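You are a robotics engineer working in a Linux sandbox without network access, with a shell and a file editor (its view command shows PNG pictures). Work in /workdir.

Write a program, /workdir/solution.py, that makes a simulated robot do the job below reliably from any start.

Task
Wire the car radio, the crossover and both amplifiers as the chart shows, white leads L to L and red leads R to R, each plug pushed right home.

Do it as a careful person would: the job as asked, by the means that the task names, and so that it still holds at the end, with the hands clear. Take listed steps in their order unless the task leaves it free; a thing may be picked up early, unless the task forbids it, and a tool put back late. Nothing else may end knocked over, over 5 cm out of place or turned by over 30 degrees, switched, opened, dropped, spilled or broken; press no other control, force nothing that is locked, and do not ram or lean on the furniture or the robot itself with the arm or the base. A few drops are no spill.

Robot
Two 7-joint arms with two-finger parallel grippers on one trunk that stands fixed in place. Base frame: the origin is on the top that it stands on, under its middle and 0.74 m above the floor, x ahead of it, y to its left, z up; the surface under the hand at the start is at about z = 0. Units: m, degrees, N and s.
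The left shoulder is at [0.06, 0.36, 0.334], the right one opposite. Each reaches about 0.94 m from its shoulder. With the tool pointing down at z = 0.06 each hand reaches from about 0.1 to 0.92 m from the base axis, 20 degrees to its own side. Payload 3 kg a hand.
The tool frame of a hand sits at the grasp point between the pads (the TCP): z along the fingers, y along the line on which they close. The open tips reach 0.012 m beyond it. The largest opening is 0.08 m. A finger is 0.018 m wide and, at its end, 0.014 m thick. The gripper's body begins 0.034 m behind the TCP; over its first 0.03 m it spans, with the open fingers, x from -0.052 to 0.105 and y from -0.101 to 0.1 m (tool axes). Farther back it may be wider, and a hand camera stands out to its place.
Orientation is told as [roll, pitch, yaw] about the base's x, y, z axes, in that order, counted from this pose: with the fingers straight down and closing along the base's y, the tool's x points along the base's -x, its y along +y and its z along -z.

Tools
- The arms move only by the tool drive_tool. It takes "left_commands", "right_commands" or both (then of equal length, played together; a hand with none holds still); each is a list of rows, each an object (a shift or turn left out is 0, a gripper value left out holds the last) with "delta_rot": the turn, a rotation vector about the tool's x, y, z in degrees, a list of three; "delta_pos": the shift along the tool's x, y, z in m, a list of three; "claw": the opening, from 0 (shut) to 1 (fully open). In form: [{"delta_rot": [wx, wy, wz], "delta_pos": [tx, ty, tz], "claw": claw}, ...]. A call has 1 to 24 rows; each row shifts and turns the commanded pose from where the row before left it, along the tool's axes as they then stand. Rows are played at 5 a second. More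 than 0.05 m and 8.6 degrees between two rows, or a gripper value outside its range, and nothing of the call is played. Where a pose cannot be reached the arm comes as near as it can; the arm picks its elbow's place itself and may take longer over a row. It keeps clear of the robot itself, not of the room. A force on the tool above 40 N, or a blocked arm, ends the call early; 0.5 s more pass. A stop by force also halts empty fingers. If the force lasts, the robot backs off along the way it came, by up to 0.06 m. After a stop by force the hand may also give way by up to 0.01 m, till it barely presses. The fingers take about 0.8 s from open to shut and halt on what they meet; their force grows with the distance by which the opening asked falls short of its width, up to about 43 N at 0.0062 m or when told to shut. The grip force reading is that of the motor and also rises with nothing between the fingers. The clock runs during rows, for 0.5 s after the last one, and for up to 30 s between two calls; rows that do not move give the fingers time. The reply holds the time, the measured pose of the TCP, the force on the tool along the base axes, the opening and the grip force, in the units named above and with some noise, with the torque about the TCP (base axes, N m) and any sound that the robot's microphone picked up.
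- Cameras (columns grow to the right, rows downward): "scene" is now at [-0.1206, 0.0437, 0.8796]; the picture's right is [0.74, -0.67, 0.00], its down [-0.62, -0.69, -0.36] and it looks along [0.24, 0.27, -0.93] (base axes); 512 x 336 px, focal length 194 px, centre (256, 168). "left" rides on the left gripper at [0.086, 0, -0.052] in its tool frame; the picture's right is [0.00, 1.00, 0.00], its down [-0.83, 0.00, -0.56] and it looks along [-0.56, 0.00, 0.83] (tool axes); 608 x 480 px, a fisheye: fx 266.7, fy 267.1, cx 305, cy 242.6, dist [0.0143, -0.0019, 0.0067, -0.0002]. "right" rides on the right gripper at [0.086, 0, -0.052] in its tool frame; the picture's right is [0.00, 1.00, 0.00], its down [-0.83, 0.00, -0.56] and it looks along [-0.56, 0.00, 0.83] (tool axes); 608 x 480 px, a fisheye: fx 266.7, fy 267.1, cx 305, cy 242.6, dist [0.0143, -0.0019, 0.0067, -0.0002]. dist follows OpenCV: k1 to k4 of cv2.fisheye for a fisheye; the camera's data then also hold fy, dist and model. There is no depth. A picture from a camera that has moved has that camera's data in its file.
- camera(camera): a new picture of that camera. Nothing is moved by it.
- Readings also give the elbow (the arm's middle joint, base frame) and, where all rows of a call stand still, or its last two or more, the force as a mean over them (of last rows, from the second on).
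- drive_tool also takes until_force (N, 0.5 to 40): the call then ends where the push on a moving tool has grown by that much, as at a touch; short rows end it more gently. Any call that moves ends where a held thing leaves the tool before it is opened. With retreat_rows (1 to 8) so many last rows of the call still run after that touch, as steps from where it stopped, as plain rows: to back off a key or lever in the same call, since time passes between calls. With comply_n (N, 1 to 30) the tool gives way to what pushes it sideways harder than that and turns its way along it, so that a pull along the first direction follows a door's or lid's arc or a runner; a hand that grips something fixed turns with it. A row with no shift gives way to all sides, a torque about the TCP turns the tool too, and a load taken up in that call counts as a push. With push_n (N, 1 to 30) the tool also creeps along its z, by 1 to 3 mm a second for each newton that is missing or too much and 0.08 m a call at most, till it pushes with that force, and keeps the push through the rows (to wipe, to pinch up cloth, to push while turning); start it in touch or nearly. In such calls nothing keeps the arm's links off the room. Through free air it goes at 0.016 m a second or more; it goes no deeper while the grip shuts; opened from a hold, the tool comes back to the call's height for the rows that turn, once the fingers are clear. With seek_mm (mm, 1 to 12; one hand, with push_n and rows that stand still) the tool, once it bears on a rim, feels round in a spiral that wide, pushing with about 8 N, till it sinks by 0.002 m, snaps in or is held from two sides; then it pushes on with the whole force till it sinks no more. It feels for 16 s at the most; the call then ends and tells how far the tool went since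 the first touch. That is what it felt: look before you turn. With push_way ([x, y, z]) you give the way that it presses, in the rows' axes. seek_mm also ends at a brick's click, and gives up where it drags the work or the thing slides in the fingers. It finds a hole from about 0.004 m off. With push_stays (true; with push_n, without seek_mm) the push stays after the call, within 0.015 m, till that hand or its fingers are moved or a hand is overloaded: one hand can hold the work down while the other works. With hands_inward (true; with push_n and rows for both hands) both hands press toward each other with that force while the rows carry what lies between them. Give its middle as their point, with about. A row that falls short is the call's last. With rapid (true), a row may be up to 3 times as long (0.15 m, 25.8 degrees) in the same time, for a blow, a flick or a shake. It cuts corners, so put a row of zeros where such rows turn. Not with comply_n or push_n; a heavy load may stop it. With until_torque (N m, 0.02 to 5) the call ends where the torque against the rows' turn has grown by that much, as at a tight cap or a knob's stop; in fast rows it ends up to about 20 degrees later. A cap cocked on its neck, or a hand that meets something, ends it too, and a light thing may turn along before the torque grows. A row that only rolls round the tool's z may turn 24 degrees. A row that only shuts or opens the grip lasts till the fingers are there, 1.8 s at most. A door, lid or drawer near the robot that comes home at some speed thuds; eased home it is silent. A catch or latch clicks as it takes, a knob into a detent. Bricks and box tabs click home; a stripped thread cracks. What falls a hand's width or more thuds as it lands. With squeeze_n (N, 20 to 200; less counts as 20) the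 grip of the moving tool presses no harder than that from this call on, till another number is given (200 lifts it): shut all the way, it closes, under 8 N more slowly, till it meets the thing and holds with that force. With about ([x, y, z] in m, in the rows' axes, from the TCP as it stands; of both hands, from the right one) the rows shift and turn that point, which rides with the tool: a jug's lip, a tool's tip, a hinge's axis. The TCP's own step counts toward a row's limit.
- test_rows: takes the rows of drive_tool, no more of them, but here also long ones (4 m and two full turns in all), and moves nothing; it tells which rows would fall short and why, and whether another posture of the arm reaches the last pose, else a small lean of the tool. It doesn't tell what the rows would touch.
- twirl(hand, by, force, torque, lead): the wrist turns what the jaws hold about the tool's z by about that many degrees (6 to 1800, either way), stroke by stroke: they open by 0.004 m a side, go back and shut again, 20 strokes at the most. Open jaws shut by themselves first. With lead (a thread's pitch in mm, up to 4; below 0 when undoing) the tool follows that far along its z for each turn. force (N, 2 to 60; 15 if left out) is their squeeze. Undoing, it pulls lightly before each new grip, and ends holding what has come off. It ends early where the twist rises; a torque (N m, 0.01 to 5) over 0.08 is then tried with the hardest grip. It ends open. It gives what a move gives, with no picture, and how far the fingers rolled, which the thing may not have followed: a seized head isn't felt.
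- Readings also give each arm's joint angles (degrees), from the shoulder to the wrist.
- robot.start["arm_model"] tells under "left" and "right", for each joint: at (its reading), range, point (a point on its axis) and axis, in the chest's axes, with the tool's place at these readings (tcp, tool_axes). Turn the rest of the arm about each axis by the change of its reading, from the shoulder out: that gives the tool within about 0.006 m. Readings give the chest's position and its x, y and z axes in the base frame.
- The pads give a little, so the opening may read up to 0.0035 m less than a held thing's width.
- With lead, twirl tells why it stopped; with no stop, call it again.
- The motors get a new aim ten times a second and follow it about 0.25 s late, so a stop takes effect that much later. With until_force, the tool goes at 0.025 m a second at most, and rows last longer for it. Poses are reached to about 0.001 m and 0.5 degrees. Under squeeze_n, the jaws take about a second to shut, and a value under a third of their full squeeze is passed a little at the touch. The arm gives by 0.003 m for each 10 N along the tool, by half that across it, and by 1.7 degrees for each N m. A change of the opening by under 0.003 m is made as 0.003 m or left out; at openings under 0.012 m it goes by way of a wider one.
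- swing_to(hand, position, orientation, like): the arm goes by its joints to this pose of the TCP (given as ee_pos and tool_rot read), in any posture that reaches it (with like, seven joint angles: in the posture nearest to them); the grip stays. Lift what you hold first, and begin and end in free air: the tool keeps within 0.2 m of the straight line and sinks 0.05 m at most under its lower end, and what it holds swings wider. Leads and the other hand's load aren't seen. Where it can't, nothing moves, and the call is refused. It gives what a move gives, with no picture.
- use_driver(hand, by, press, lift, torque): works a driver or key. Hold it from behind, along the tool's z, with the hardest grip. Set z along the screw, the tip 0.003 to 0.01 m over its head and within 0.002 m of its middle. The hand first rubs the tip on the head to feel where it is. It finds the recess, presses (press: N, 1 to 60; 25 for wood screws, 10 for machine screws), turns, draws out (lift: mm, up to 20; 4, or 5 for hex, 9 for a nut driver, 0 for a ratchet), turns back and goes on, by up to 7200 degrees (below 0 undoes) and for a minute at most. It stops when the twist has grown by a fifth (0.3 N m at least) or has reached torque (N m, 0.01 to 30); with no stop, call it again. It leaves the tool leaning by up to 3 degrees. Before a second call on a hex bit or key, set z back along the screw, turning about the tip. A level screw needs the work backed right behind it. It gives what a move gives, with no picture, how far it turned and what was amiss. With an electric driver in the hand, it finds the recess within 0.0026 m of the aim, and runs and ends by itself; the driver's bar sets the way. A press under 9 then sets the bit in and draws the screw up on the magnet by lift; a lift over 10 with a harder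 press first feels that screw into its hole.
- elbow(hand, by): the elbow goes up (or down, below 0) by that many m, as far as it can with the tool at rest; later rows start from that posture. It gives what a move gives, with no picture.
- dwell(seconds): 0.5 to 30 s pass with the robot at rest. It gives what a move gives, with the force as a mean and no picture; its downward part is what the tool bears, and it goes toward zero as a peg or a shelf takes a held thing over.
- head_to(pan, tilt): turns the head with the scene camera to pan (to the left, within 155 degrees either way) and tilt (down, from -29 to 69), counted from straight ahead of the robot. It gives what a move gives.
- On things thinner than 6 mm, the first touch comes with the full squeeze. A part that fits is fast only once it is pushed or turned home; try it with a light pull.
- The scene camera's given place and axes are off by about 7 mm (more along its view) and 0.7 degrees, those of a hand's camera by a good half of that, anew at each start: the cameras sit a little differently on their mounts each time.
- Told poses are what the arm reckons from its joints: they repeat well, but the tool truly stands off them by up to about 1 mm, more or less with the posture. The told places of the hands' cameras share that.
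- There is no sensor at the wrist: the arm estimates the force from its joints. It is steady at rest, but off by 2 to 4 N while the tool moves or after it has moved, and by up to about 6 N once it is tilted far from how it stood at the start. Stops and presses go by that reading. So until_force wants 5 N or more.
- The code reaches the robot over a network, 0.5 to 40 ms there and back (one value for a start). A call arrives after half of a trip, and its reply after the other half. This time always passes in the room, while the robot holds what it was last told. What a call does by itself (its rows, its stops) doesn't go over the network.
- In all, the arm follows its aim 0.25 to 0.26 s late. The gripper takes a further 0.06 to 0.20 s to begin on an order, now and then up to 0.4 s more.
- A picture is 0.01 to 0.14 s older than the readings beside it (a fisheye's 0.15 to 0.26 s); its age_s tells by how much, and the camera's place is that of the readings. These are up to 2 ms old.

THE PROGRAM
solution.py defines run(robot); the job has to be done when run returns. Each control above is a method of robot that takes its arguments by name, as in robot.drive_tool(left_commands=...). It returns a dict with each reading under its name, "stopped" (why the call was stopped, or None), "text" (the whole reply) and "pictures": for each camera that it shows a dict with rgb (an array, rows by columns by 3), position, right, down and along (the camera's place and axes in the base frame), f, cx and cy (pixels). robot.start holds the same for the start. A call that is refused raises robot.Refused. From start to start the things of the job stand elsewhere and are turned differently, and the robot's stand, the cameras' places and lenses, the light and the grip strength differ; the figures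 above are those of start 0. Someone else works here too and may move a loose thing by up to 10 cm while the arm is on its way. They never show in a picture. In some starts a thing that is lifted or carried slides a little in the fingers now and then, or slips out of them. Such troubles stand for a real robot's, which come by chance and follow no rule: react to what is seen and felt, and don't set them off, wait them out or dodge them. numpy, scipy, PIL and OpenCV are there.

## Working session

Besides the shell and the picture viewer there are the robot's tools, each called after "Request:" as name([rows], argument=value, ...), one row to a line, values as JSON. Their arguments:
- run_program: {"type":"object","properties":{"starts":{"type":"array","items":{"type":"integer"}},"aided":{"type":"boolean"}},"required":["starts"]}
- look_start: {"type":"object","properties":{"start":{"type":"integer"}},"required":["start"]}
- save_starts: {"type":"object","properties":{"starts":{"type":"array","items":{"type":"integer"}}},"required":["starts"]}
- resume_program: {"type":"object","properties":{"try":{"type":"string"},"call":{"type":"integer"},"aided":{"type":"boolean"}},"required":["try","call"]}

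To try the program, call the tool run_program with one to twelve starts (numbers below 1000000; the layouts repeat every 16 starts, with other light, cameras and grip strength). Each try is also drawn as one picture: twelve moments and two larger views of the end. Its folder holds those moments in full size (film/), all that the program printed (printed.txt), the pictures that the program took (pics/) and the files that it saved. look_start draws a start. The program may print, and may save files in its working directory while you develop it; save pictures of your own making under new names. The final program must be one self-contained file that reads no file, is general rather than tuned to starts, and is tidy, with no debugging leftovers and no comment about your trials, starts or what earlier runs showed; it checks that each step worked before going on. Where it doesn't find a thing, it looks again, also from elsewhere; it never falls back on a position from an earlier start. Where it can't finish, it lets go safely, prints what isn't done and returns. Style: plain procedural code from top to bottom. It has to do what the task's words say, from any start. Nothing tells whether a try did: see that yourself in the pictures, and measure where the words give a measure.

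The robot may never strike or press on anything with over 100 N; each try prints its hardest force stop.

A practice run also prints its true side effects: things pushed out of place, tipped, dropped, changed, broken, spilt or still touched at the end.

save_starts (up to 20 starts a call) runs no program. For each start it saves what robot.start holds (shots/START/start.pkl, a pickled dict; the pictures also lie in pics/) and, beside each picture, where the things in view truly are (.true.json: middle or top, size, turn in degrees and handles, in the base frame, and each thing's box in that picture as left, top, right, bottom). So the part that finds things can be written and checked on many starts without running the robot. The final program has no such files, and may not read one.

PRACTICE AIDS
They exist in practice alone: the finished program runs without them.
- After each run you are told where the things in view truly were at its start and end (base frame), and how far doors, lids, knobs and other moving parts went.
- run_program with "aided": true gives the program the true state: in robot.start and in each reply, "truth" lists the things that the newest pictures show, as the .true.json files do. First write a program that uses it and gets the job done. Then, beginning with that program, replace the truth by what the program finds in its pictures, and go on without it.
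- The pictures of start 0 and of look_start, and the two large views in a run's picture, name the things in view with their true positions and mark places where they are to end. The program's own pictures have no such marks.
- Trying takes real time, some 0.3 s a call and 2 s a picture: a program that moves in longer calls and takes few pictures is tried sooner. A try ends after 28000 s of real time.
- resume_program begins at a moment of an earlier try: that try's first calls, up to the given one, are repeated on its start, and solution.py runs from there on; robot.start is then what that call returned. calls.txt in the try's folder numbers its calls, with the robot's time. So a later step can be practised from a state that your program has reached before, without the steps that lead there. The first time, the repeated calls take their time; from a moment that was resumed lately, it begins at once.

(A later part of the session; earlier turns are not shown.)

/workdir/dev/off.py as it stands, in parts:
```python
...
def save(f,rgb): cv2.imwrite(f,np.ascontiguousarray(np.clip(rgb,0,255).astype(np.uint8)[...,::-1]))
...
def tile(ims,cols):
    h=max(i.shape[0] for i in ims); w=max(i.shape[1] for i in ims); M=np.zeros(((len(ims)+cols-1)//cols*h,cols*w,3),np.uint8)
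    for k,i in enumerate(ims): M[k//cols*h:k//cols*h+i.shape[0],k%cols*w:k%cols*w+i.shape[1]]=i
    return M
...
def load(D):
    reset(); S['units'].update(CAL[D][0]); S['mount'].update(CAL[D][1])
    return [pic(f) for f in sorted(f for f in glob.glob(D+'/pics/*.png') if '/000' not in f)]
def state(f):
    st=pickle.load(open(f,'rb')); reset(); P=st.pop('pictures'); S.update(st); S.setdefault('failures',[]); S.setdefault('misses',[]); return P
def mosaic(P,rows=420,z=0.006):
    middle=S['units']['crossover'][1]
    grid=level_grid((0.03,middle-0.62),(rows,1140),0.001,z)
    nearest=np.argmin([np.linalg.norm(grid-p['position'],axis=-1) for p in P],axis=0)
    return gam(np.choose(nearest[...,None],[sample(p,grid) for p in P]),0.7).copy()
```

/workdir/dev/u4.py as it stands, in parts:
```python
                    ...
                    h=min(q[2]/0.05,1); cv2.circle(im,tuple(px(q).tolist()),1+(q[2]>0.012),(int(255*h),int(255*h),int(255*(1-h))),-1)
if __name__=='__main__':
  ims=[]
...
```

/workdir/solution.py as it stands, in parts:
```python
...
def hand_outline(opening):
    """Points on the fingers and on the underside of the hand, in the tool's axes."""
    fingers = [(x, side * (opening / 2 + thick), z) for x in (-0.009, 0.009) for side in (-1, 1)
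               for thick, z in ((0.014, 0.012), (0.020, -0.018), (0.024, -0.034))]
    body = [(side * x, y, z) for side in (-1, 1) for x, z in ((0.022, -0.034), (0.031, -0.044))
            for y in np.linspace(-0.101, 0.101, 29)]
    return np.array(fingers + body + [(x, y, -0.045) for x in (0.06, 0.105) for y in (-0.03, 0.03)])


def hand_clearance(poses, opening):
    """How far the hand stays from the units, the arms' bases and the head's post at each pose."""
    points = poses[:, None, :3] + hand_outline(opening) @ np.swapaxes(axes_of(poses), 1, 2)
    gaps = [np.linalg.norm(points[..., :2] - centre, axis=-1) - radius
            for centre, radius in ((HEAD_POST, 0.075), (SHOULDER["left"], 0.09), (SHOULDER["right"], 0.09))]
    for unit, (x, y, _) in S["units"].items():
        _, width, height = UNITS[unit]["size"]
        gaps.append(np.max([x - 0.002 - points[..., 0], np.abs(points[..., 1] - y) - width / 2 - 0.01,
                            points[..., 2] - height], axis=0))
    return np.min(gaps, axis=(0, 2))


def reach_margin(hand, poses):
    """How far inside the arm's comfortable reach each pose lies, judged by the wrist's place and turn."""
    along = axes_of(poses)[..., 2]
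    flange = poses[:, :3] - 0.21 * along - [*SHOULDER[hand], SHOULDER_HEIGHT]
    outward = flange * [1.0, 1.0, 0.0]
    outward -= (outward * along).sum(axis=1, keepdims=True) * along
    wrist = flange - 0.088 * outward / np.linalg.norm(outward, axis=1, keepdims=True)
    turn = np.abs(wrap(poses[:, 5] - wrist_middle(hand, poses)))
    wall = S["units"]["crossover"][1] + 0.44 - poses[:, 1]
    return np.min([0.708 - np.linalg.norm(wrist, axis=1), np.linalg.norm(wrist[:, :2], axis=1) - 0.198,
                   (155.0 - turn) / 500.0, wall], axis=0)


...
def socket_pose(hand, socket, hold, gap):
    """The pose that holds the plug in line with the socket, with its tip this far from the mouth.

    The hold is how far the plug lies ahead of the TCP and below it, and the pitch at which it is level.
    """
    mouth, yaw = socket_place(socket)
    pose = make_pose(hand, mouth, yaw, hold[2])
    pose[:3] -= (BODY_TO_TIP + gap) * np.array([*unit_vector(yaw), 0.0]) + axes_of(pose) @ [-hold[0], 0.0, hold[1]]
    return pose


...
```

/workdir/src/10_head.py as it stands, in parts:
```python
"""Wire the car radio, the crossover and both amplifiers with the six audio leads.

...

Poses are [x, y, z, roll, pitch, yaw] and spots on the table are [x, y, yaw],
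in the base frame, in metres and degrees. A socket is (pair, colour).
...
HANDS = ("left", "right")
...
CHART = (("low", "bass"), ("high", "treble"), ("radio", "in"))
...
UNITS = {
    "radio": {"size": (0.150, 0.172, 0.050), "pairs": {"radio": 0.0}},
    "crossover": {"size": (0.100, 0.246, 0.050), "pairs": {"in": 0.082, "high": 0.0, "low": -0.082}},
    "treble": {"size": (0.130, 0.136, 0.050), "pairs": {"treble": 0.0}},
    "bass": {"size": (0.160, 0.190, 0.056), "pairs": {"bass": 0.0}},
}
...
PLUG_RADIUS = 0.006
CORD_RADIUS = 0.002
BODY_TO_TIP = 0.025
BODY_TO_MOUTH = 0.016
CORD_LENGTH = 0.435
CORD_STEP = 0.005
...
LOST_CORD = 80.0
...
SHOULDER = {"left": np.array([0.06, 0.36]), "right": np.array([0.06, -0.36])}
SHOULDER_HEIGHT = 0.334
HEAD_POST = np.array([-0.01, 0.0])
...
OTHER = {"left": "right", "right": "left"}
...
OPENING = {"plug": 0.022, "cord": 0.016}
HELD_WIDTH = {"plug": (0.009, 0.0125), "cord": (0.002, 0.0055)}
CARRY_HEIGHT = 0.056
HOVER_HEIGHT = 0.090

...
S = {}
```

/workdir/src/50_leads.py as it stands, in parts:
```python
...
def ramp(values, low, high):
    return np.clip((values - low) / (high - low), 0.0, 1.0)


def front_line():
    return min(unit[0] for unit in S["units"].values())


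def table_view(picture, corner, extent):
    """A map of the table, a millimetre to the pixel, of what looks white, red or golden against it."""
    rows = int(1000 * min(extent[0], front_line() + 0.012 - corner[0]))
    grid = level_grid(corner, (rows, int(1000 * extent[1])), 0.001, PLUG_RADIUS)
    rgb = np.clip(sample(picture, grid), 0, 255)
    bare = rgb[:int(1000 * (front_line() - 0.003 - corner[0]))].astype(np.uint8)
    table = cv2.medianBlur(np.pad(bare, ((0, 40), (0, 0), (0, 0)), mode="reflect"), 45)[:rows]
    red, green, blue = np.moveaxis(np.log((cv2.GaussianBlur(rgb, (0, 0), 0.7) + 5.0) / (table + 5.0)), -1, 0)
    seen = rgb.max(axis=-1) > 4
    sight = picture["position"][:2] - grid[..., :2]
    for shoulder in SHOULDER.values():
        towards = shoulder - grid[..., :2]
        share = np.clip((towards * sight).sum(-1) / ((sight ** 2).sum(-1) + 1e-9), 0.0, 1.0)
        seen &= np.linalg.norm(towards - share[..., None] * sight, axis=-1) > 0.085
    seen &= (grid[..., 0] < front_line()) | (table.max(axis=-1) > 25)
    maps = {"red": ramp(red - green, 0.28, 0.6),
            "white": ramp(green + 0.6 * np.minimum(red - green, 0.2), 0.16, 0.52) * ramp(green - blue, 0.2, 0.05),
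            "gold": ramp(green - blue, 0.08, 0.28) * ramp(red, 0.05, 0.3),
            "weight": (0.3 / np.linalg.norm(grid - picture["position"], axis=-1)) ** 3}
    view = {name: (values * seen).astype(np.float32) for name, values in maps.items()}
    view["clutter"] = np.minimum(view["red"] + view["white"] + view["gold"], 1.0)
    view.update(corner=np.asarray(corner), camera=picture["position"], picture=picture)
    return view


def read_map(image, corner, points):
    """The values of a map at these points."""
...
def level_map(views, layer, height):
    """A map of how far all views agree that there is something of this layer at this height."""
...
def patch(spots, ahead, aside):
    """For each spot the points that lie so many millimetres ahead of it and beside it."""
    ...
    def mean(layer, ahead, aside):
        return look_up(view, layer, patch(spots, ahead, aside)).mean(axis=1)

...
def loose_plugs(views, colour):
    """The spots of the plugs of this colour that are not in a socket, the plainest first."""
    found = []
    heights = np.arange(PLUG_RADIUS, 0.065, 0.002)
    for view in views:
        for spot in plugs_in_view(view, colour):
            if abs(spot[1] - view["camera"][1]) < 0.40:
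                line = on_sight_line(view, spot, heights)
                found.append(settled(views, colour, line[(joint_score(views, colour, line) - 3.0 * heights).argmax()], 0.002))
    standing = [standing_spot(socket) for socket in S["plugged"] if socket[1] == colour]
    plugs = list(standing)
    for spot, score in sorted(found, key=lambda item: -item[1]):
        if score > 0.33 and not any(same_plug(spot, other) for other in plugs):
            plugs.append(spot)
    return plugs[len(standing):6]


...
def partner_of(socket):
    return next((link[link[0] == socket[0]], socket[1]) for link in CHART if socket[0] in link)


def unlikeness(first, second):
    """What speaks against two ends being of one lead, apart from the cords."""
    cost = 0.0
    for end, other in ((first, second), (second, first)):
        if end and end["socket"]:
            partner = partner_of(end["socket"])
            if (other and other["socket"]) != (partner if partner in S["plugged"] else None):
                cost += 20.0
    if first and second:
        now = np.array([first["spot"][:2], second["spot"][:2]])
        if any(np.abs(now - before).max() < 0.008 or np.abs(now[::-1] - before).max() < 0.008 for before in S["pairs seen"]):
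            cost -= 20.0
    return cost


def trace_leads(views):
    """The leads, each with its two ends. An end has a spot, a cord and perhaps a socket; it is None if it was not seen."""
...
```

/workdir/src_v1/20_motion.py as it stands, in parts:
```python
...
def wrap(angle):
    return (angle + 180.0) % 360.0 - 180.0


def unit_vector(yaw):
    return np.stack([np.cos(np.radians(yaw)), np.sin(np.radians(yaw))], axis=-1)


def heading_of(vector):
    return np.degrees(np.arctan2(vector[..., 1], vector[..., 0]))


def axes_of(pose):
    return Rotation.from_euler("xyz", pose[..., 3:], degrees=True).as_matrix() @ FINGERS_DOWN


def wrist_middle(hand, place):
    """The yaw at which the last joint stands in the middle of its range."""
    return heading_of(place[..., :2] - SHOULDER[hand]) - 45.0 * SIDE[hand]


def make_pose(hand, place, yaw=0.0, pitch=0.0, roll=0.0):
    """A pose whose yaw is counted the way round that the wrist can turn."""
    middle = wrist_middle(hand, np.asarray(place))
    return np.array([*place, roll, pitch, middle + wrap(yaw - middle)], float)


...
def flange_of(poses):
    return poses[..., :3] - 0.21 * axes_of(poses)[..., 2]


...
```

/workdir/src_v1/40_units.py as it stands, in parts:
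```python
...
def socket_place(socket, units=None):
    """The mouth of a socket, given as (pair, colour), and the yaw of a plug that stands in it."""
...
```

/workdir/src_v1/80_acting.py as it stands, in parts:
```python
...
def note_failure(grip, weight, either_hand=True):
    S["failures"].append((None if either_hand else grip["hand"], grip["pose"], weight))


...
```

View /workdir/tmp/a.png

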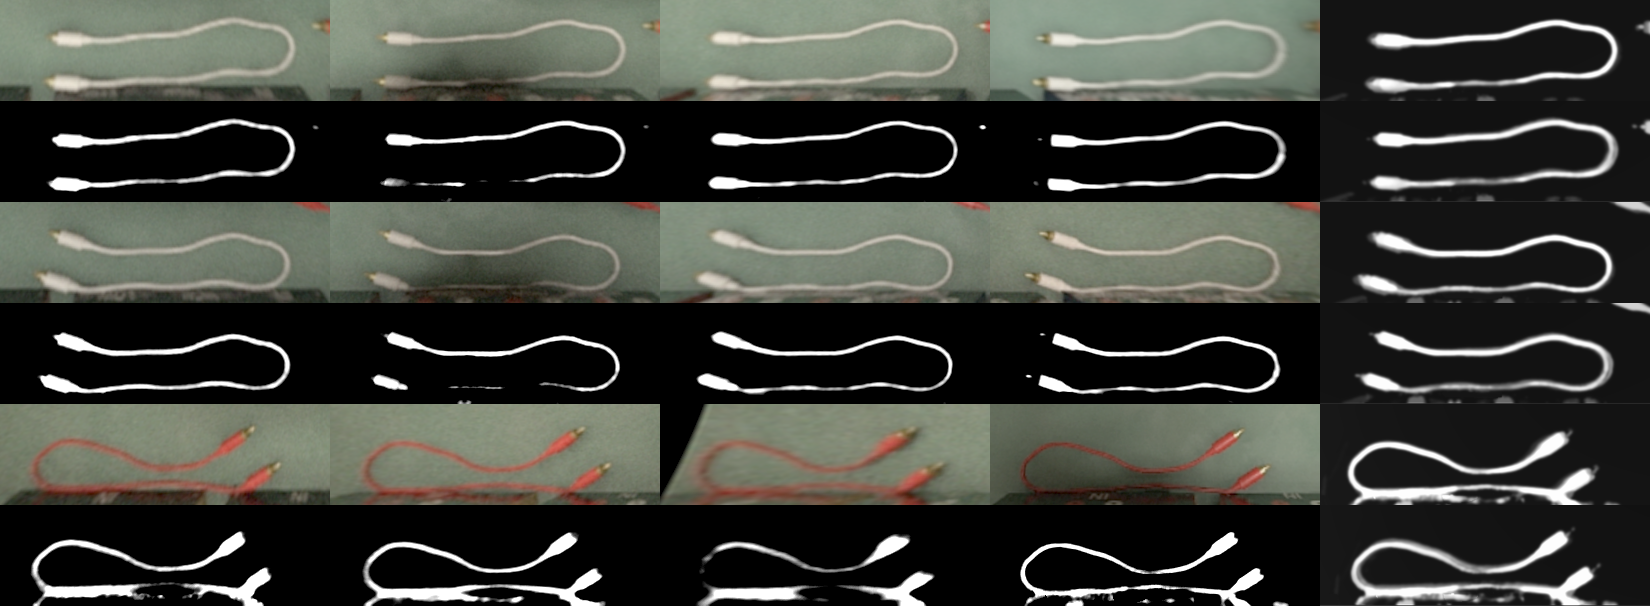

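```bash
cd /workdir && cat > src/70_planning.py <<'EOF'


# ---------------------------------------------------------------- what is in the way

def outline_of(lead):
    """The lead's traced lines, each from the tip of a plug on along the cord."""
    return [np.vstack([patch(end["spot"][None], (25, 0), (0,))[0], end["cord"][:, :3]]) for end in lead["ends"] if end]


def drawn(views, lines, width):
    """A map with these lines on it."""
    image = np.zeros(views[0]["clutter"].shape, np.uint8)
    cells = [np.round((line[:, :2] - views[0]["corner"]) * 1000).astype(np.int32)[:, ::-1].copy() for line in lines]
    return cv2.polylines(image, cells, False, 1, width)


def distance_map(taken):
    return np.minimum(cv2.distanceTransform(1 - taken, cv2.DIST_L2, 3) / 1000.0, 1.0)


def is_anchored(lead):
    return any(end and end["socket"] for end in lead["ends"])


def map_obstacles(views, leads):
    """Give each lead maps of what a finger could come down on, and of how far away the other leads are."""
    lines = [line for lead in leads for line in outline_of(lead)]
    lifted = [line[k:k + 2] for line in lines for k in range(len(line) - 1) if line[k, 2] > RAISED - 0.003]
    clutter = np.maximum(ramp(level_map(views, "clutter", 0.007), 0.45, 0.8), drawn(views, lifted, 4)).astype(np.float32)
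    for lead in leads:
        others = [other for other in leads if other is not lead]
        lead.update({"corner": views[0]["corner"], "clutter": clutter})
        for name, group in (("to others", others), ("to anchored", filter(is_anchored, others))):
            lead[name] = distance_map(drawn(views, [line for other in group for line in outline_of(other)], 1))
        unexplained = (clutter > 0.6) & (drawn(views, outline_of(lead), 19) == 0)
        lead["room"] = np.minimum(lead["to others"], distance_map(unexplained.astype(np.uint8)))


def around(lead, name, points):
    return read_map(lead[name], lead["corner"], points)


def gap_to_standing(points):
    """How far each of these points lies, seen from above, from the nearest plug that stands in a socket."""
    gaps = np.ones(points.shape[:-1])
    for socket in S["plugged"]:
        offset = points - socket_place(socket)[0]
        gaps = np.minimum(gaps, np.hypot(np.minimum(offset[..., 0] + 0.032, 0.0), offset[..., 1]) - PLUG_RADIUS)
    return gaps


def hand_outline(opening):
    """Points on the fingers and on the underside of the hand, in the tool's axes."""
    fingers = [(x, side * (opening / 2 + thick), z) for x in (-0.009, 0.009) for side in (-1, 1)
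               for thick, z in ((0.014, 0.012), (0.020, -0.018), (0.024, -0.034))]
    body = [(side * x, y, z) for side in (-1, 1) for x, z in ((0.022, -0.034), (0.031, -0.044))
            for y in np.linspace(-0.101, 0.101, 15)]
    return np.array(fingers + body + [(x, y, -0.045) for x in (0.06, 0.105) for y in (-0.03, 0.03)])


def hand_clearance(poses, opening):
    """How far the hand stays from the units, the arms' bases and the head's post at each pose."""
    points = poses[:, None, :3] + hand_outline(opening) @ np.swapaxes(axes_of(poses), 1, 2)
    gaps = [np.linalg.norm(points[..., :2] - centre, axis=-1) - radius
            for centre, radius in ((HEAD_POST, 0.078), (SHOULDER["left"], 0.10), (SHOULDER["right"], 0.10))]
    for unit, (x, y, _) in S["units"].items():
        _, width, height = UNITS[unit]["size"]
        gaps.append(np.max([x - 0.002 - points[..., 0], np.abs(points[..., 1] - y) - width / 2 - 0.01,
                            points[..., 2] - height], axis=0))
    return np.min(gaps, axis=(0, 2))


def reach_margin(hand, poses):
    """How far inside the arm's comfortable reach each pose lies, judged by the wrist's place and turn."""
    along, flange = axes_of(poses)[..., 2], flange_of(poses)
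    from_shoulder = flange - [*SHOULDER[hand], SHOULDER_HEIGHT]
    outward = from_shoulder * [1.0, 1.0, 0.0]
    outward -= (outward * along).sum(axis=1, keepdims=True) * along
    wrist = from_shoulder - 0.088 * outward / np.linalg.norm(outward, axis=1, keepdims=True)
    return np.min([0.708 - np.linalg.norm(wrist, axis=1), np.linalg.norm(wrist[:, :2], axis=1) - 0.205,
                   np.linalg.norm(flange[:, :2] - SHOULDER[OTHER[hand]], axis=1) - 0.188,
                   (155.0 - np.abs(poses[:, 5] - wrist_middle(hand, poses))) / 500.0,
                   S["units"]["crossover"][1] + 0.44 - poses[:, 1]], axis=0)


# ---------------------------------------------------------------- choosing a grip

def grip_poses(kind, spot, styles):
    """The poses that grip at this spot, with the fingers just off the table at the least, and how far below the TCP they hold.

    A style is the shift along the plug or cord, the turn from its heading, the pitch and the roll.
    """
    shift, turn, pitch, roll = styles.T
    poses = np.column_stack([spot[:2] + shift[:, None] * unit_vector(spot[3]), np.zeros(len(styles)), roll, pitch, spot[3] + turn])
    downward = -axes_of(poses)[:, 2]
    poses[:, 2] = np.maximum(np.abs(downward) @ [0.009, OPENING[kind] / 2 + 0.014, 0.012] + 0.0005, spot[2] + 0.005)
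    below = (poses[:, 2] - spot[2]) / downward[:, 2]
    poses[:, :2] -= below[:, None] * axes_of(poses)[:, :2, 2]
    return poses, below


def grounded(kind, spot):
    """The spot, set on the table unless it is plainly above it."""
    return np.array([*spot[:2], spot[2] - 0.002 if spot[2] > RAISED else RADIUS[kind], spot[3]])


def grip_styles(kind):
    """The styles of grip that are tried, and what speaks against each."""
    if kind == "plug":
        choices = ((0.0, -0.004), (0, 10, -10, 20, -20), (0, -9, 12, 24), (0, 2.5, -2.5, 5, -5, 8, -8))
    else:
        choices = ((0.0,), (0, 15, -15, 30, -30), (0, -9, 12, 24), (0,))
    styles = np.array(list(itertools.product(*choices)), float)
    costs = np.abs(styles) @ [40.0, 0.02, 0.04, 0.08]
    return np.vstack([styles, styles * [1, 1, -1, 1] + [0, 180, 0, 0]]), np.concatenate([costs, costs + 0.15])


def grips_at(lead, kind, spot):
    """The best grips on a plug or a cord at this spot: for each hand and each way round, an upright and a leaning one."""
    spot = grounded(kind, spot)
    styles, costs = grip_styles(kind)
    poses, below = grip_poses(kind, spot, styles)
    middles = poses[:, [0, 1, 2, 5]]
    aside = np.arange(1.0, 500 * OPENING[kind] + 16.0, 2.0)
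    under_fingers = patch(middles, np.arange(-10.0, 11.0, 2.0), np.concatenate([aside, -aside]))
    foreign = np.abs((under_fingers[..., :2] - spot[:2]) @ unit_vector(spot[3] + 90.0)) > RADIUS[kind] + 0.0045
    clutter = 4.0 * (around(lead, "clutter", under_fingers) * foreign).sum(axis=1)
    widest = 500 * OPENING[kind] + 21.0
    usable = ((clutter < 45) & (hand_clearance(poses, OPENING[kind]) > 0.0005) & ((below < 0.0105) | (kind == "cord"))
              & (gap_to_standing(patch(middles, (-9, 0, 9), np.linspace(-widest, widest, 9))).min(axis=1) > 0.001))
    lifted = patch(spot[None], range(-30, 27, 4) if kind == "plug" else range(-16, 17, 4), (0,))
    usable &= gap_to_standing(lifted).min() > 0.004
    costs = (costs + 0.03 * clutter + 0.6 * ramp(around(lead, "to others", lifted).min(), 0.012, 0.005)
             + 3.0 * ramp(around(lead, "to anchored", lifted).min(), 0.014, 0.006) + 0.8 * (spot[2] > PLUG_RADIUS))
    reverse, upright = styles[:, 1] > 90, (np.abs(styles[:, 2]) < 15) & (kind == "plug")
    grips = []
    for hand in HANDS:
        poses[:, 5] = wrist_middle(hand, poses) + wrap(poses[:, 5] - wrist_middle(hand, poses))
        margin = reach_margin(hand, poses)
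        totals = costs + ramp(margin, 0.03, 0.0) * 0.3
        for failed_hand, pose, weight in S["failures"]:
            alike = (np.linalg.norm(poses[:, :2] - pose[:2], axis=1) < 0.015) & (failed_hand in (hand, None))
            totals = totals + alike * weight * (1.0 + (np.abs(wrap(poses[:, 3:] - pose[3:])).max(axis=1) < 8))
        for group in (upright & reverse, upright & ~reverse, ~upright & reverse, ~upright & ~reverse):
            allowed = np.flatnonzero(usable & group & (margin > 0) & (totals < 8.0))
            if len(allowed):
                best = allowed[totals[allowed].argmin()]
                grips.append({"hand": hand, "kind": kind, "spot": spot, "style": styles[best], "cost": totals[best],
                              "pose": poses[best].copy(), "upright": upright[best], "reverse": reverse[best]})
    return grips


# ---------------------------------------------------------------- choosing what to do next

def socket_pose(hand, socket, hold, gap):
    """The pose that holds the plug in line with the socket, with its tip this far from the mouth.

    The hold tells where the plug lies in the tool's axes, whether it points backward, and the pitch at which it is level.
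    """
    mouth, yaw = socket_place(socket)
    pose = make_pose(hand, mouth, yaw + 180.0 * hold["reverse"], hold["pitch"])
    pose[:3] -= (BODY_TO_TIP + gap) * np.array([*unit_vector(yaw), 0.0]) + axes_of(pose) @ hold["place"]
    return pose


def home_pose(hand, socket, reverse, pitch=0.0):
    """The pose at which a plug in a plain grip is home in the socket, or None if the hand cannot get there."""
    hold = {"place": np.array([0.0, 0.0, 0.0065]), "reverse": reverse, "pitch": pitch}
    pose = socket_pose(hand, socket, hold, BODY_TO_MOUTH - BODY_TO_TIP)
    return pose if min(reach_margin(hand, pose[None])[0], hand_clearance(pose[None], OPENING["plug"])[0]) > 0.002 else None


def finished_loop(socket):
    """The line along which a lead will lie once it joins this socket to its partner."""
    first, second = socket_place(socket)[0], socket_place(partner_of(socket))[0]
    angles = np.linspace(0.0, np.pi, 60)[:, None]
    depth = 0.29 - 0.375 * np.linalg.norm(second - first)
    return (first + second) / 2 + np.cos(angles) * (first - second) / 2 - np.sin(angles) * [depth, 0.0, 0.0]


def cover(line, spots):
    """How badly a cord along this line would cover plugs at these spots: from 0 to 2."""
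    distances = np.linalg.norm(spots[:, None, :2] - line[:, :2], axis=-1).min(axis=1)
    return ramp(distances, 0.05, 0.02) * (1.0 + ramp(front_line() - spots[:, 0], 0.13, 0.07))


def turns_for(lead, sockets):
    """How far to turn each end on the way to its socket, so that no loop is left in the cord."""
    turns = [wrap(-end["spot"][3]) if end else 0.0 for end in lead["ends"]]
    if lead["cost"] < LOST_CORD:
        first, second = lead["ends"]
        headings = np.concatenate([[first["spot"][3] + 180.0], first["cord"][:, 3], [second["spot"][3]]])
        wanted = 180.0 * np.sign(socket_place(sockets[0])[0][1] - socket_place(sockets[1])[0][1])
        spare = 360.0 * np.round((wrap(np.diff(headings)).sum() - turns[0] + turns[1] - wanted) / 360.0)
        if second["socket"] or (not first["socket"] and abs(turns[0] + spare) < abs(turns[1] - spare)):
            turns[0] += spare
        else:
            turns[1] -= spare
    return turns


def plugging_plans(job):
    """The ways to take the job's plug straight to its socket."""
    plans = []
    for grip in job["end"]["grips"] if job["end"] else ():
        hand, pose = grip["hand"], grip["pose"]
        goal = home_pose(hand, job["socket"], grip["reverse"], pose[4]) if grip["upright"] else None
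        if goal is not None:
            cost = (grip["cost"] + 3.0 * (abs(goal[5] - pose[5] - job["turn"]) > 180) + 0.5 * abs(goal[1] - SHOULDER[hand][1])
                    + 0.5 * S["misses"].count((hand, job["socket"])))
            plans.append({"job": job, "grip": grip, "goal": goal - [0.02, 0, 0, 0, 0, 0], "cost": cost, "plugs in": True})
    return plans


def detour(leads, lead, sockets):
    """How much farther the free leads of a colour must be carried in all if this one goes to these sockets."""
    def y_of(places):
        return np.mean([place[1] for place in places])

    free = [other for other in leads if other["colour"] == lead["colour"] and not is_anchored(other) and any(other["ends"])]
    links = [link for link in CHART if not any((pair, lead["colour"]) in S["plugged"] for pair in link)]
    totals = {True: [], False: []}
    for order in itertools.permutations(links):
        total = sum((y_of([end["spot"] for end in other["ends"] if end]) - y_of([socket_place((pair, "red"))[0] for pair in link])) ** 2
                    for other, link in zip(free, order))
        totals[any(other is lead and sockets[0][0] in link for other, link in zip(free, order))].append(total)
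    return min(totals[True], default=0.0) - min(totals[True] + totals[False])


def courses(leads):
    """The ways to wire one more lead, the best first. Each has a job for every end that is not yet in its socket."""
    found = []
    for lead, link, way in itertools.product(leads, CHART, (1, -1)):
        ends, sockets = lead["ends"], [(pair, lead["colour"]) for pair in link[::way]]
        jobs = [{"lead": lead, "end": end, "other": other, "socket": socket, "turn": turn}
                for end, other, socket, turn in zip(ends, ends[::-1], sockets, turns_for(lead, sockets)) if socket not in S["plugged"]]
        if not (jobs and any(ends) and all((end and end["socket"]) == (socket if socket in S["plugged"] else None)
                                           for end, socket in zip(ends, sockets))):
            continue
        for job in jobs:
            job["plans"] = plugging_plans(job)
            job["effort"] = min([plan["cost"] for plan in job["plans"]] + [4.0])
        strangers = [(other, end) for other in leads if other is not lead for end in other["ends"] if end and not end["socket"]]
        covered = [(cover(finished_loop(sockets[0]), end["spot"][None])[0], other, end) for other, end in strangers]
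        cost = sum(0.4 * job["effort"] + 0.008 * abs(job["turn"]) for job in jobs) + 0.01 * lead["cost"]
        if not is_anchored(lead):
            cost += 10.0 + 1.5 * sum(harm for harm, _, _ in covered) + 20.0 * detour(leads, lead, sockets)
        found.append({"lead": lead, "jobs": jobs, "cost": cost, "covered": covered})
    return sorted(found, key=lambda course: course["cost"])


def spot_badness(job, spots, turns, keep_off):
    """How far each spot is from one where the job's plug is easily taken and turned to its socket; 0 at best."""
    reach = np.full(len(spots), -1.0)
    for hand, reverse in itertools.product(HANDS, (False, True)):
        goal = home_pose(hand, job["socket"], reverse)
        if goal is not None:
            poses = np.column_stack([spots[:, :2], np.tile([0.0125, 0.0, 0.0], (len(spots), 1)), goal[5] - turns])
            reach = np.maximum(reach, reach_margin(hand, poses))
    corners = patch(spots, (-30, 30), (-100, -50, 0, 50, 100))[..., :2]
    robot = np.min([np.linalg.norm(corners - centre, axis=-1).min(axis=1) for centre in (HEAD_POST, *SHOULDER.values())], axis=0)
    room = around(job["lead"], "room", patch(spots, (-24, -12, 0, 12, 22), (-14, 0, 14))).min(axis=1)
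    far = np.linalg.norm(spots[:, :2] - socket_place(partner_of(job["socket"]))[0][:2], axis=1)
    badness = (np.maximum(0.03 - reach, 0.0) / 0.04 + np.maximum(0.125 - robot, 0.0) / 0.03 + 1.5 * ramp(room, 0.025, 0.0)
               + np.maximum(corners[..., 0].max(axis=1) + 0.012 - front_line(), 0.0) / 0.06 + 1.5 * ramp(spots[:, 0], front_line() - 0.07, front_line())
               + 0.5 * ramp(far, 0.32, 0.42) + 0.002 * np.abs(turns))
    return badness + sum(cover(line, spots) for line in keep_off)


def trailing(spot, slack, start, goals):
    """Where a plug ends that trails on this length of cord while the hand goes from the start to each of the goals."""
    spots = np.tile(spot, (len(goals), 1))
    for share in np.linspace(0.1, 1.0, 10):
        offset = spots[:, :2] - (start[:2] + share * (goals[:, :2] - start[:2]))
        pull = np.maximum(np.linalg.norm(offset, axis=1) - slack, 0.0)
        spots[:, :2] -= pull[:, None] * unit_vector(heading_of(offset))
        spots[:, 3] += wrap(heading_of(offset) - spots[:, 3]) * (1.0 - np.exp(-pull / 0.03))
    return spots


def best_shift(job, fellow, grip, spot, keep_off):
    """Where to take this grip so that the plug at this spot comes to lie well: a list of one plan, or of none."""
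    hand, pose, behind = grip["hand"], grip["pose"], grip["behind"]
    rigid = behind < 0.06
    moves = np.array(list(itertools.product(np.arange(0.13, 0.355, 0.02) - pose[0], np.arange(-0.30, 0.31, 0.02),
                                            range(-120, 121, 30) if rigid else (0,))))
    goals = np.column_stack([pose[:2] + moves[:, :2], np.tile([0.021, 0.0, pose[4]], (len(moves), 1)), pose[5] + moves[:, 2]])
    usable = (reach_margin(hand, goals) > 0.005) & (hand_clearance(goals, OPENING["plug"]) > 0.004)
    if job["other"] and job["other"]["socket"]:
        usable &= np.linalg.norm(goals[:, :2] - job["other"]["cord"][0, :2], axis=1) < CORD_LENGTH - behind - 0.06
    moves, goals = moves[usable], goals[usable]
    if len(goals) == 0:
        return []
    arm = spot[:2] - pose[:2]
    if rigid:
        spots = np.column_stack([goals[:, :2] + np.linalg.norm(arm) * unit_vector(heading_of(arm) + moves[:, 2]),
                                 np.full(len(goals), PLUG_RADIUS), spot[3] + moves[:, 2]])
    else:
        spots = trailing(spot, max(behind - 0.015, np.linalg.norm(arm)), pose, goals)
    turned = spots[:, 3] - spot[3]
    costs = (spot_badness(job, spots, job["turn"] - turned, keep_off) + 2.0 * np.linalg.norm(moves[:, :2], axis=1)
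             + 0.002 * np.abs(moves[:, 2]) + 0.3 * ramp(around(job["lead"], "room", goals[:, None, :2])[:, 0], 0.025, 0.0)
             + 9.0 * (np.linalg.norm(spots[:, :2] - spot[:2], axis=1) + np.abs(turned) / 2000 < 0.025))
    if job["other"] and not job["other"]["socket"]:
        before = job["other"]["spot"]
        after = trailing(before, CORD_LENGTH - behind, pose, goals)
        costs += 1.5 * ramp(np.linalg.norm(after[:, :2] - spots[:, :2], axis=1), 0.055, 0.03)
        if fellow:
            both = np.vstack([before, after])
            badness = spot_badness(fellow, both, fellow["turn"] - both[:, 3] + before[3], keep_off)
            costs += 0.7 * (badness[1:] - badness[0])
    best = costs.argmin()
    return [{"job": job, "grip": grip, "goal": goals[best], "cost": 1.0 + grip["cost"] + costs[best], "plugs in": False,
             "expect": spots[best]}]


def shifting_plans(course, job, keep_off=()):
    """The ways to draw the job's end of a lead into the open, by its plug or by its cord."""
    if job["end"]:
        spot, cord = job["end"]["spot"], job["end"]["cord"] + [0.0, 0.0, 0.0, 180.0]
        grips = [dict(grip, behind=0.0) for grip in job["end"]["grips"]]
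    else:
        cord = job["other"]["cord"][::-1]
        spot, grips = cord[0], []
    for k in range(3, min(len(cord), 70), 2):
        behind = 0.023 + k * CORD_STEP
        grips += [dict(grip, cost=grip["cost"] + 0.3 + 5.0 * behind, behind=behind) for grip in grips_at(job["lead"], "cord", cord[k])]
    fellow = next((other for other in course["jobs"] if other is not job), None)
    chosen = []
    for grip in sorted(grips, key=lambda grip: grip["cost"]):
        if not any((other["hand"], other["reverse"]) == (grip["hand"], grip["reverse"])
                   and abs(other["behind"] - grip["behind"]) < 0.035 for other in chosen):
            chosen.append(grip)
    return [plan for grip in chosen[:14] for plan in best_shift(job, fellow, grip, spot, keep_off)]


def plans_for(course, all_courses):
    """What could be done next on this course, the best first."""
    jobs, plans = course["jobs"], []
    for job in jobs:
        rest = [other for other in jobs if other is not job and other["end"]]
        for plan in job["plans"]:
            line = np.linspace(socket_place(job["socket"])[0], socket_place(job["socket"])[0] - [0.11, 0.0, 0.0], 12)
            after = sum(cover(line, other["end"]["spot"][None])[0] + 2.0 * max(other["effort"] - 1.5, 0.0)
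                        + ramp(np.linalg.norm(other["end"]["spot"][:2] - line[0, :2]), 0.34, 0.44) for other in rest)
            plans.append(dict(plan, cost=plan["cost"] + after))
    if min([plan["cost"] for plan in plans], default=9.0) > 1.8:
        for job in jobs:
            if job["effort"] > 1.5 or all(other["effort"] <= 1.5 for other in jobs):
                plans += shifting_plans(course, job)
    return sorted(plans, key=lambda plan: plan["cost"])
EOF
python3 - <<'EOF'
p='/workdir/src/10_head.py'; s=open(p).read()
s=s.replace("CORD_RADIUS = 0.002\n",'RADIUS = {"plug": PLUG_RADIUS, "cord": 0.002}\nRAISED = 0.018\n')
s=s.replace('"cord": (0.002, 0.0055)','"cord": (0.002, 0.0042)').replace("CARRY_HEIGHT = 0.056\nHOVER_HEIGHT = 0.090",'CARRY_HEIGHT = {"plug": 0.09, "cord": 0.056}\nHOVER_HEIGHT = 0.09')
s=s.replace("spots on the table are [x, y, yaw]","the spots of plugs and cords are [x, y, z, yaw]")
open(p,'w').write(s)
p='/workdir/src/50_leads.py'; s=open(p).read()
s=s.replace('''        if score > 0.33 and not any''','''        if score > 0.33 and (spot[0] < front_line() - 0.002 or spot[2] > 0.05) and not any''')
open(p,'w').write(s)
EOF
cat > dev/u6.py <<'EOF'
exec(open('dev/u4.py').read().split("if __name__")[0])
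def scene(P):
    middle=S['units']['crossover'][1]; S.setdefault('pairs seen',[])
    views=[table_view(p,(0.03,middle-0.62),(0.4,1.14)) for p in P]
    leads=trace_leads(views); map_obstacles(views,leads)
    for lead in leads:
        for end in lead['ends']:
            if end and not end['socket']: end['grips']=grips_at(lead,'plug',end['spot'])
    return views,leads
if __name__=='__main__':
  ims=[]
  for f in sys.argv[1:]:
    if f.endswith('pkl'): P=state(f)
    else: P=[p for p in load(f) if p['position'][2]>0.2][-3:]; S.update(plugged=[],failures=[],misses=[])
    views,leads=scene(P); t=time.time(); im=mosaic(P); corner=views[0]['corner']
    px = lambda q: np.ascontiguousarray(np.round((np.asarray(q)[..., :2] - corner) * 1000).astype(np.int32)[..., ::-1])
    out=[]; left=list(leads); n=0
    while True:
        C=courses(left)
        if not C: break
        c=C[0]; n+=1; t1=time.time(); pl=plans_for(c,C); 
        harm=sum(h for h,_,_ in c['covered'])
        out.append('%s%s h%.1f e%s'%(c['lead']['colour'][0],c['jobs'][0]['socket'][0],harm,'/'.join('%.1f'%j['effort'] for j in c['jobs']))+(' none' if not pl else '' if pl[0]['plugs in'] else ' S%.1f'%pl[0]['cost']))
        cv2.polylines(im,[px(finished_loop(c['jobs'][0]['socket']))],False,(120,120,120),1)
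        for j in c['jobs']:
            if j['end']: cv2.putText(im,'%d'%n,tuple(px(j['end']['spot'][:2]+0.04*unit_vector(j['end']['spot'][3])).tolist()),0,0.7,(0,255,255),2)
        if pl:
            p=pl[0]; g=p['grip']; cv2.polylines(im,[px(patch(g['pose'][None,[0,1,2,5]],(-9,9),(-25,25))[0][[0,1,3,2]])],True,(0,255,0) if g['hand']=='left' else (255,128,0),2)
            if not p['plugs in']:
                cv2.arrowedLine(im,tuple(px(g['pose']).tolist()),tuple(px(p['goal']).tolist()),(255,255,0),2,tipLength=0.08)
                cv2.arrowedLine(im,*[tuple(q.tolist()) for q in px(patch(p['expect'][None],(-20,25),(0,))[0])],(0,0,255),3,tipLength=0.3)
        S['plugged']+=[j['socket'] for j in c['jobs']]; left=[l for l in left if l is not c['lead']]
        keep=list(S['plugged']); S['plugged']=[]; map_obstacles(views,left) if left else 0
        for lead in left:
            for end in lead['ends']:
                if end and not end['socket']: end['grips']=grips_at(lead,'plug',end['spot'])
        S['plugged']=keep
    print(f[5:17],'%.0fs'%(time.time()-t),' | '.join(out)); cv2.putText(im,f[5:17],(5,30),0,1,(255,255,0),2)
    ims.append(cv2.resize(im,None,fx=0.7,fy=0.7,interpolation=cv2.INTER_AREA))
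  save('tmp/a.png',tile(ims,2))
EOF
python3 dev/u6.py runs/019_*/state01.pkl
```

```text
019_start10/ 3s whigh h1.2 e0.3/0.3 | rhigh h0.0 e0.8/4.0 S2.4 | win h1.4 e0.4/1.7 | rin h0.0 e2.1/4.0 S2.5 | wbass h2.6 e0.4/0.6 | rlow h0.0 e2.4/1.8 S2.0
019_start12/ 2s rtreble h0.0 e0.3/0.5 | whigh h0.2 e4.0/1.1 S1.9 | rlow h2.0 e0.9/4.0 S2.7 | wlow h0.0 e0.5/4.0 | rin h2.0 e0.5/4.0 S2.1 | win h0.0 e4.0/4.0 S3.5
019_start15/ 2s rtreble h0.0 e0.4/0.5 | wtreble h0.0 e0.2/0.2 | win h0.0 e4.0/4.0 S2.5 | rradio h0.0 e1.2/4.0 S1.4 | rlow h2.6 e0.5/0.8 | wlow h0.0 e4.0/4.0 S3.2
019_start2/s 1s rlow h1.6 e0.2/0.2 | rtreble h0.8 e0.5/0.4 | wtreble h0.0 e0.4/0.5 | wlow h0.0 e0.9/0.3 | rin h1.5 e0.4/0.3 | win h0.0 e0.9/1.3
019_start5/s 1s rhigh h0.0 e0.4/0.8 | win h0.0 e0.4/0.5 | rradio h0.0 e0.5/0.4 | whigh h0.0 e0.8/0.4 | wbass h0.7 e0.6/4.0 S3.9 | rlow h0.0 e1.0/4.0 S4.1
019_start6/s 1s rhigh h0.0 e0.2/0.3 | wlow h0.0 e0.5/0.5 | wtreble h0.0 e0.6/4.0 S2.8 | rbass h0.0 e1.0/1.0 | rradio h1.9 e0.5/0.4 | win h0.0 e0.4/0.5
019_start7/s 2s rbass h0.0 e0.3/0.1 | wtreble h0.0 e0.5/4.0 S4.7 | rhigh h0.0 e0.8/4.0 S3.5 | wlow h0.0 e4.0/0.5 S1.6 | rradio h2.1 e4.0/0.9 S3.2 | win h0.0 e4.0/4.0 S2.6
019_start8/s 2s wlow h0.5 e0.4/0.1 | rhigh h1.7 e0.5/0.8 | whigh h1.1 e1.1/0.3 | rlow h0.0 e0.6/4.0 S4.0 | win h0.9 e4.0/4.0 S3.1 | rin h0.0 e1.2/4.0 S3.9
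```

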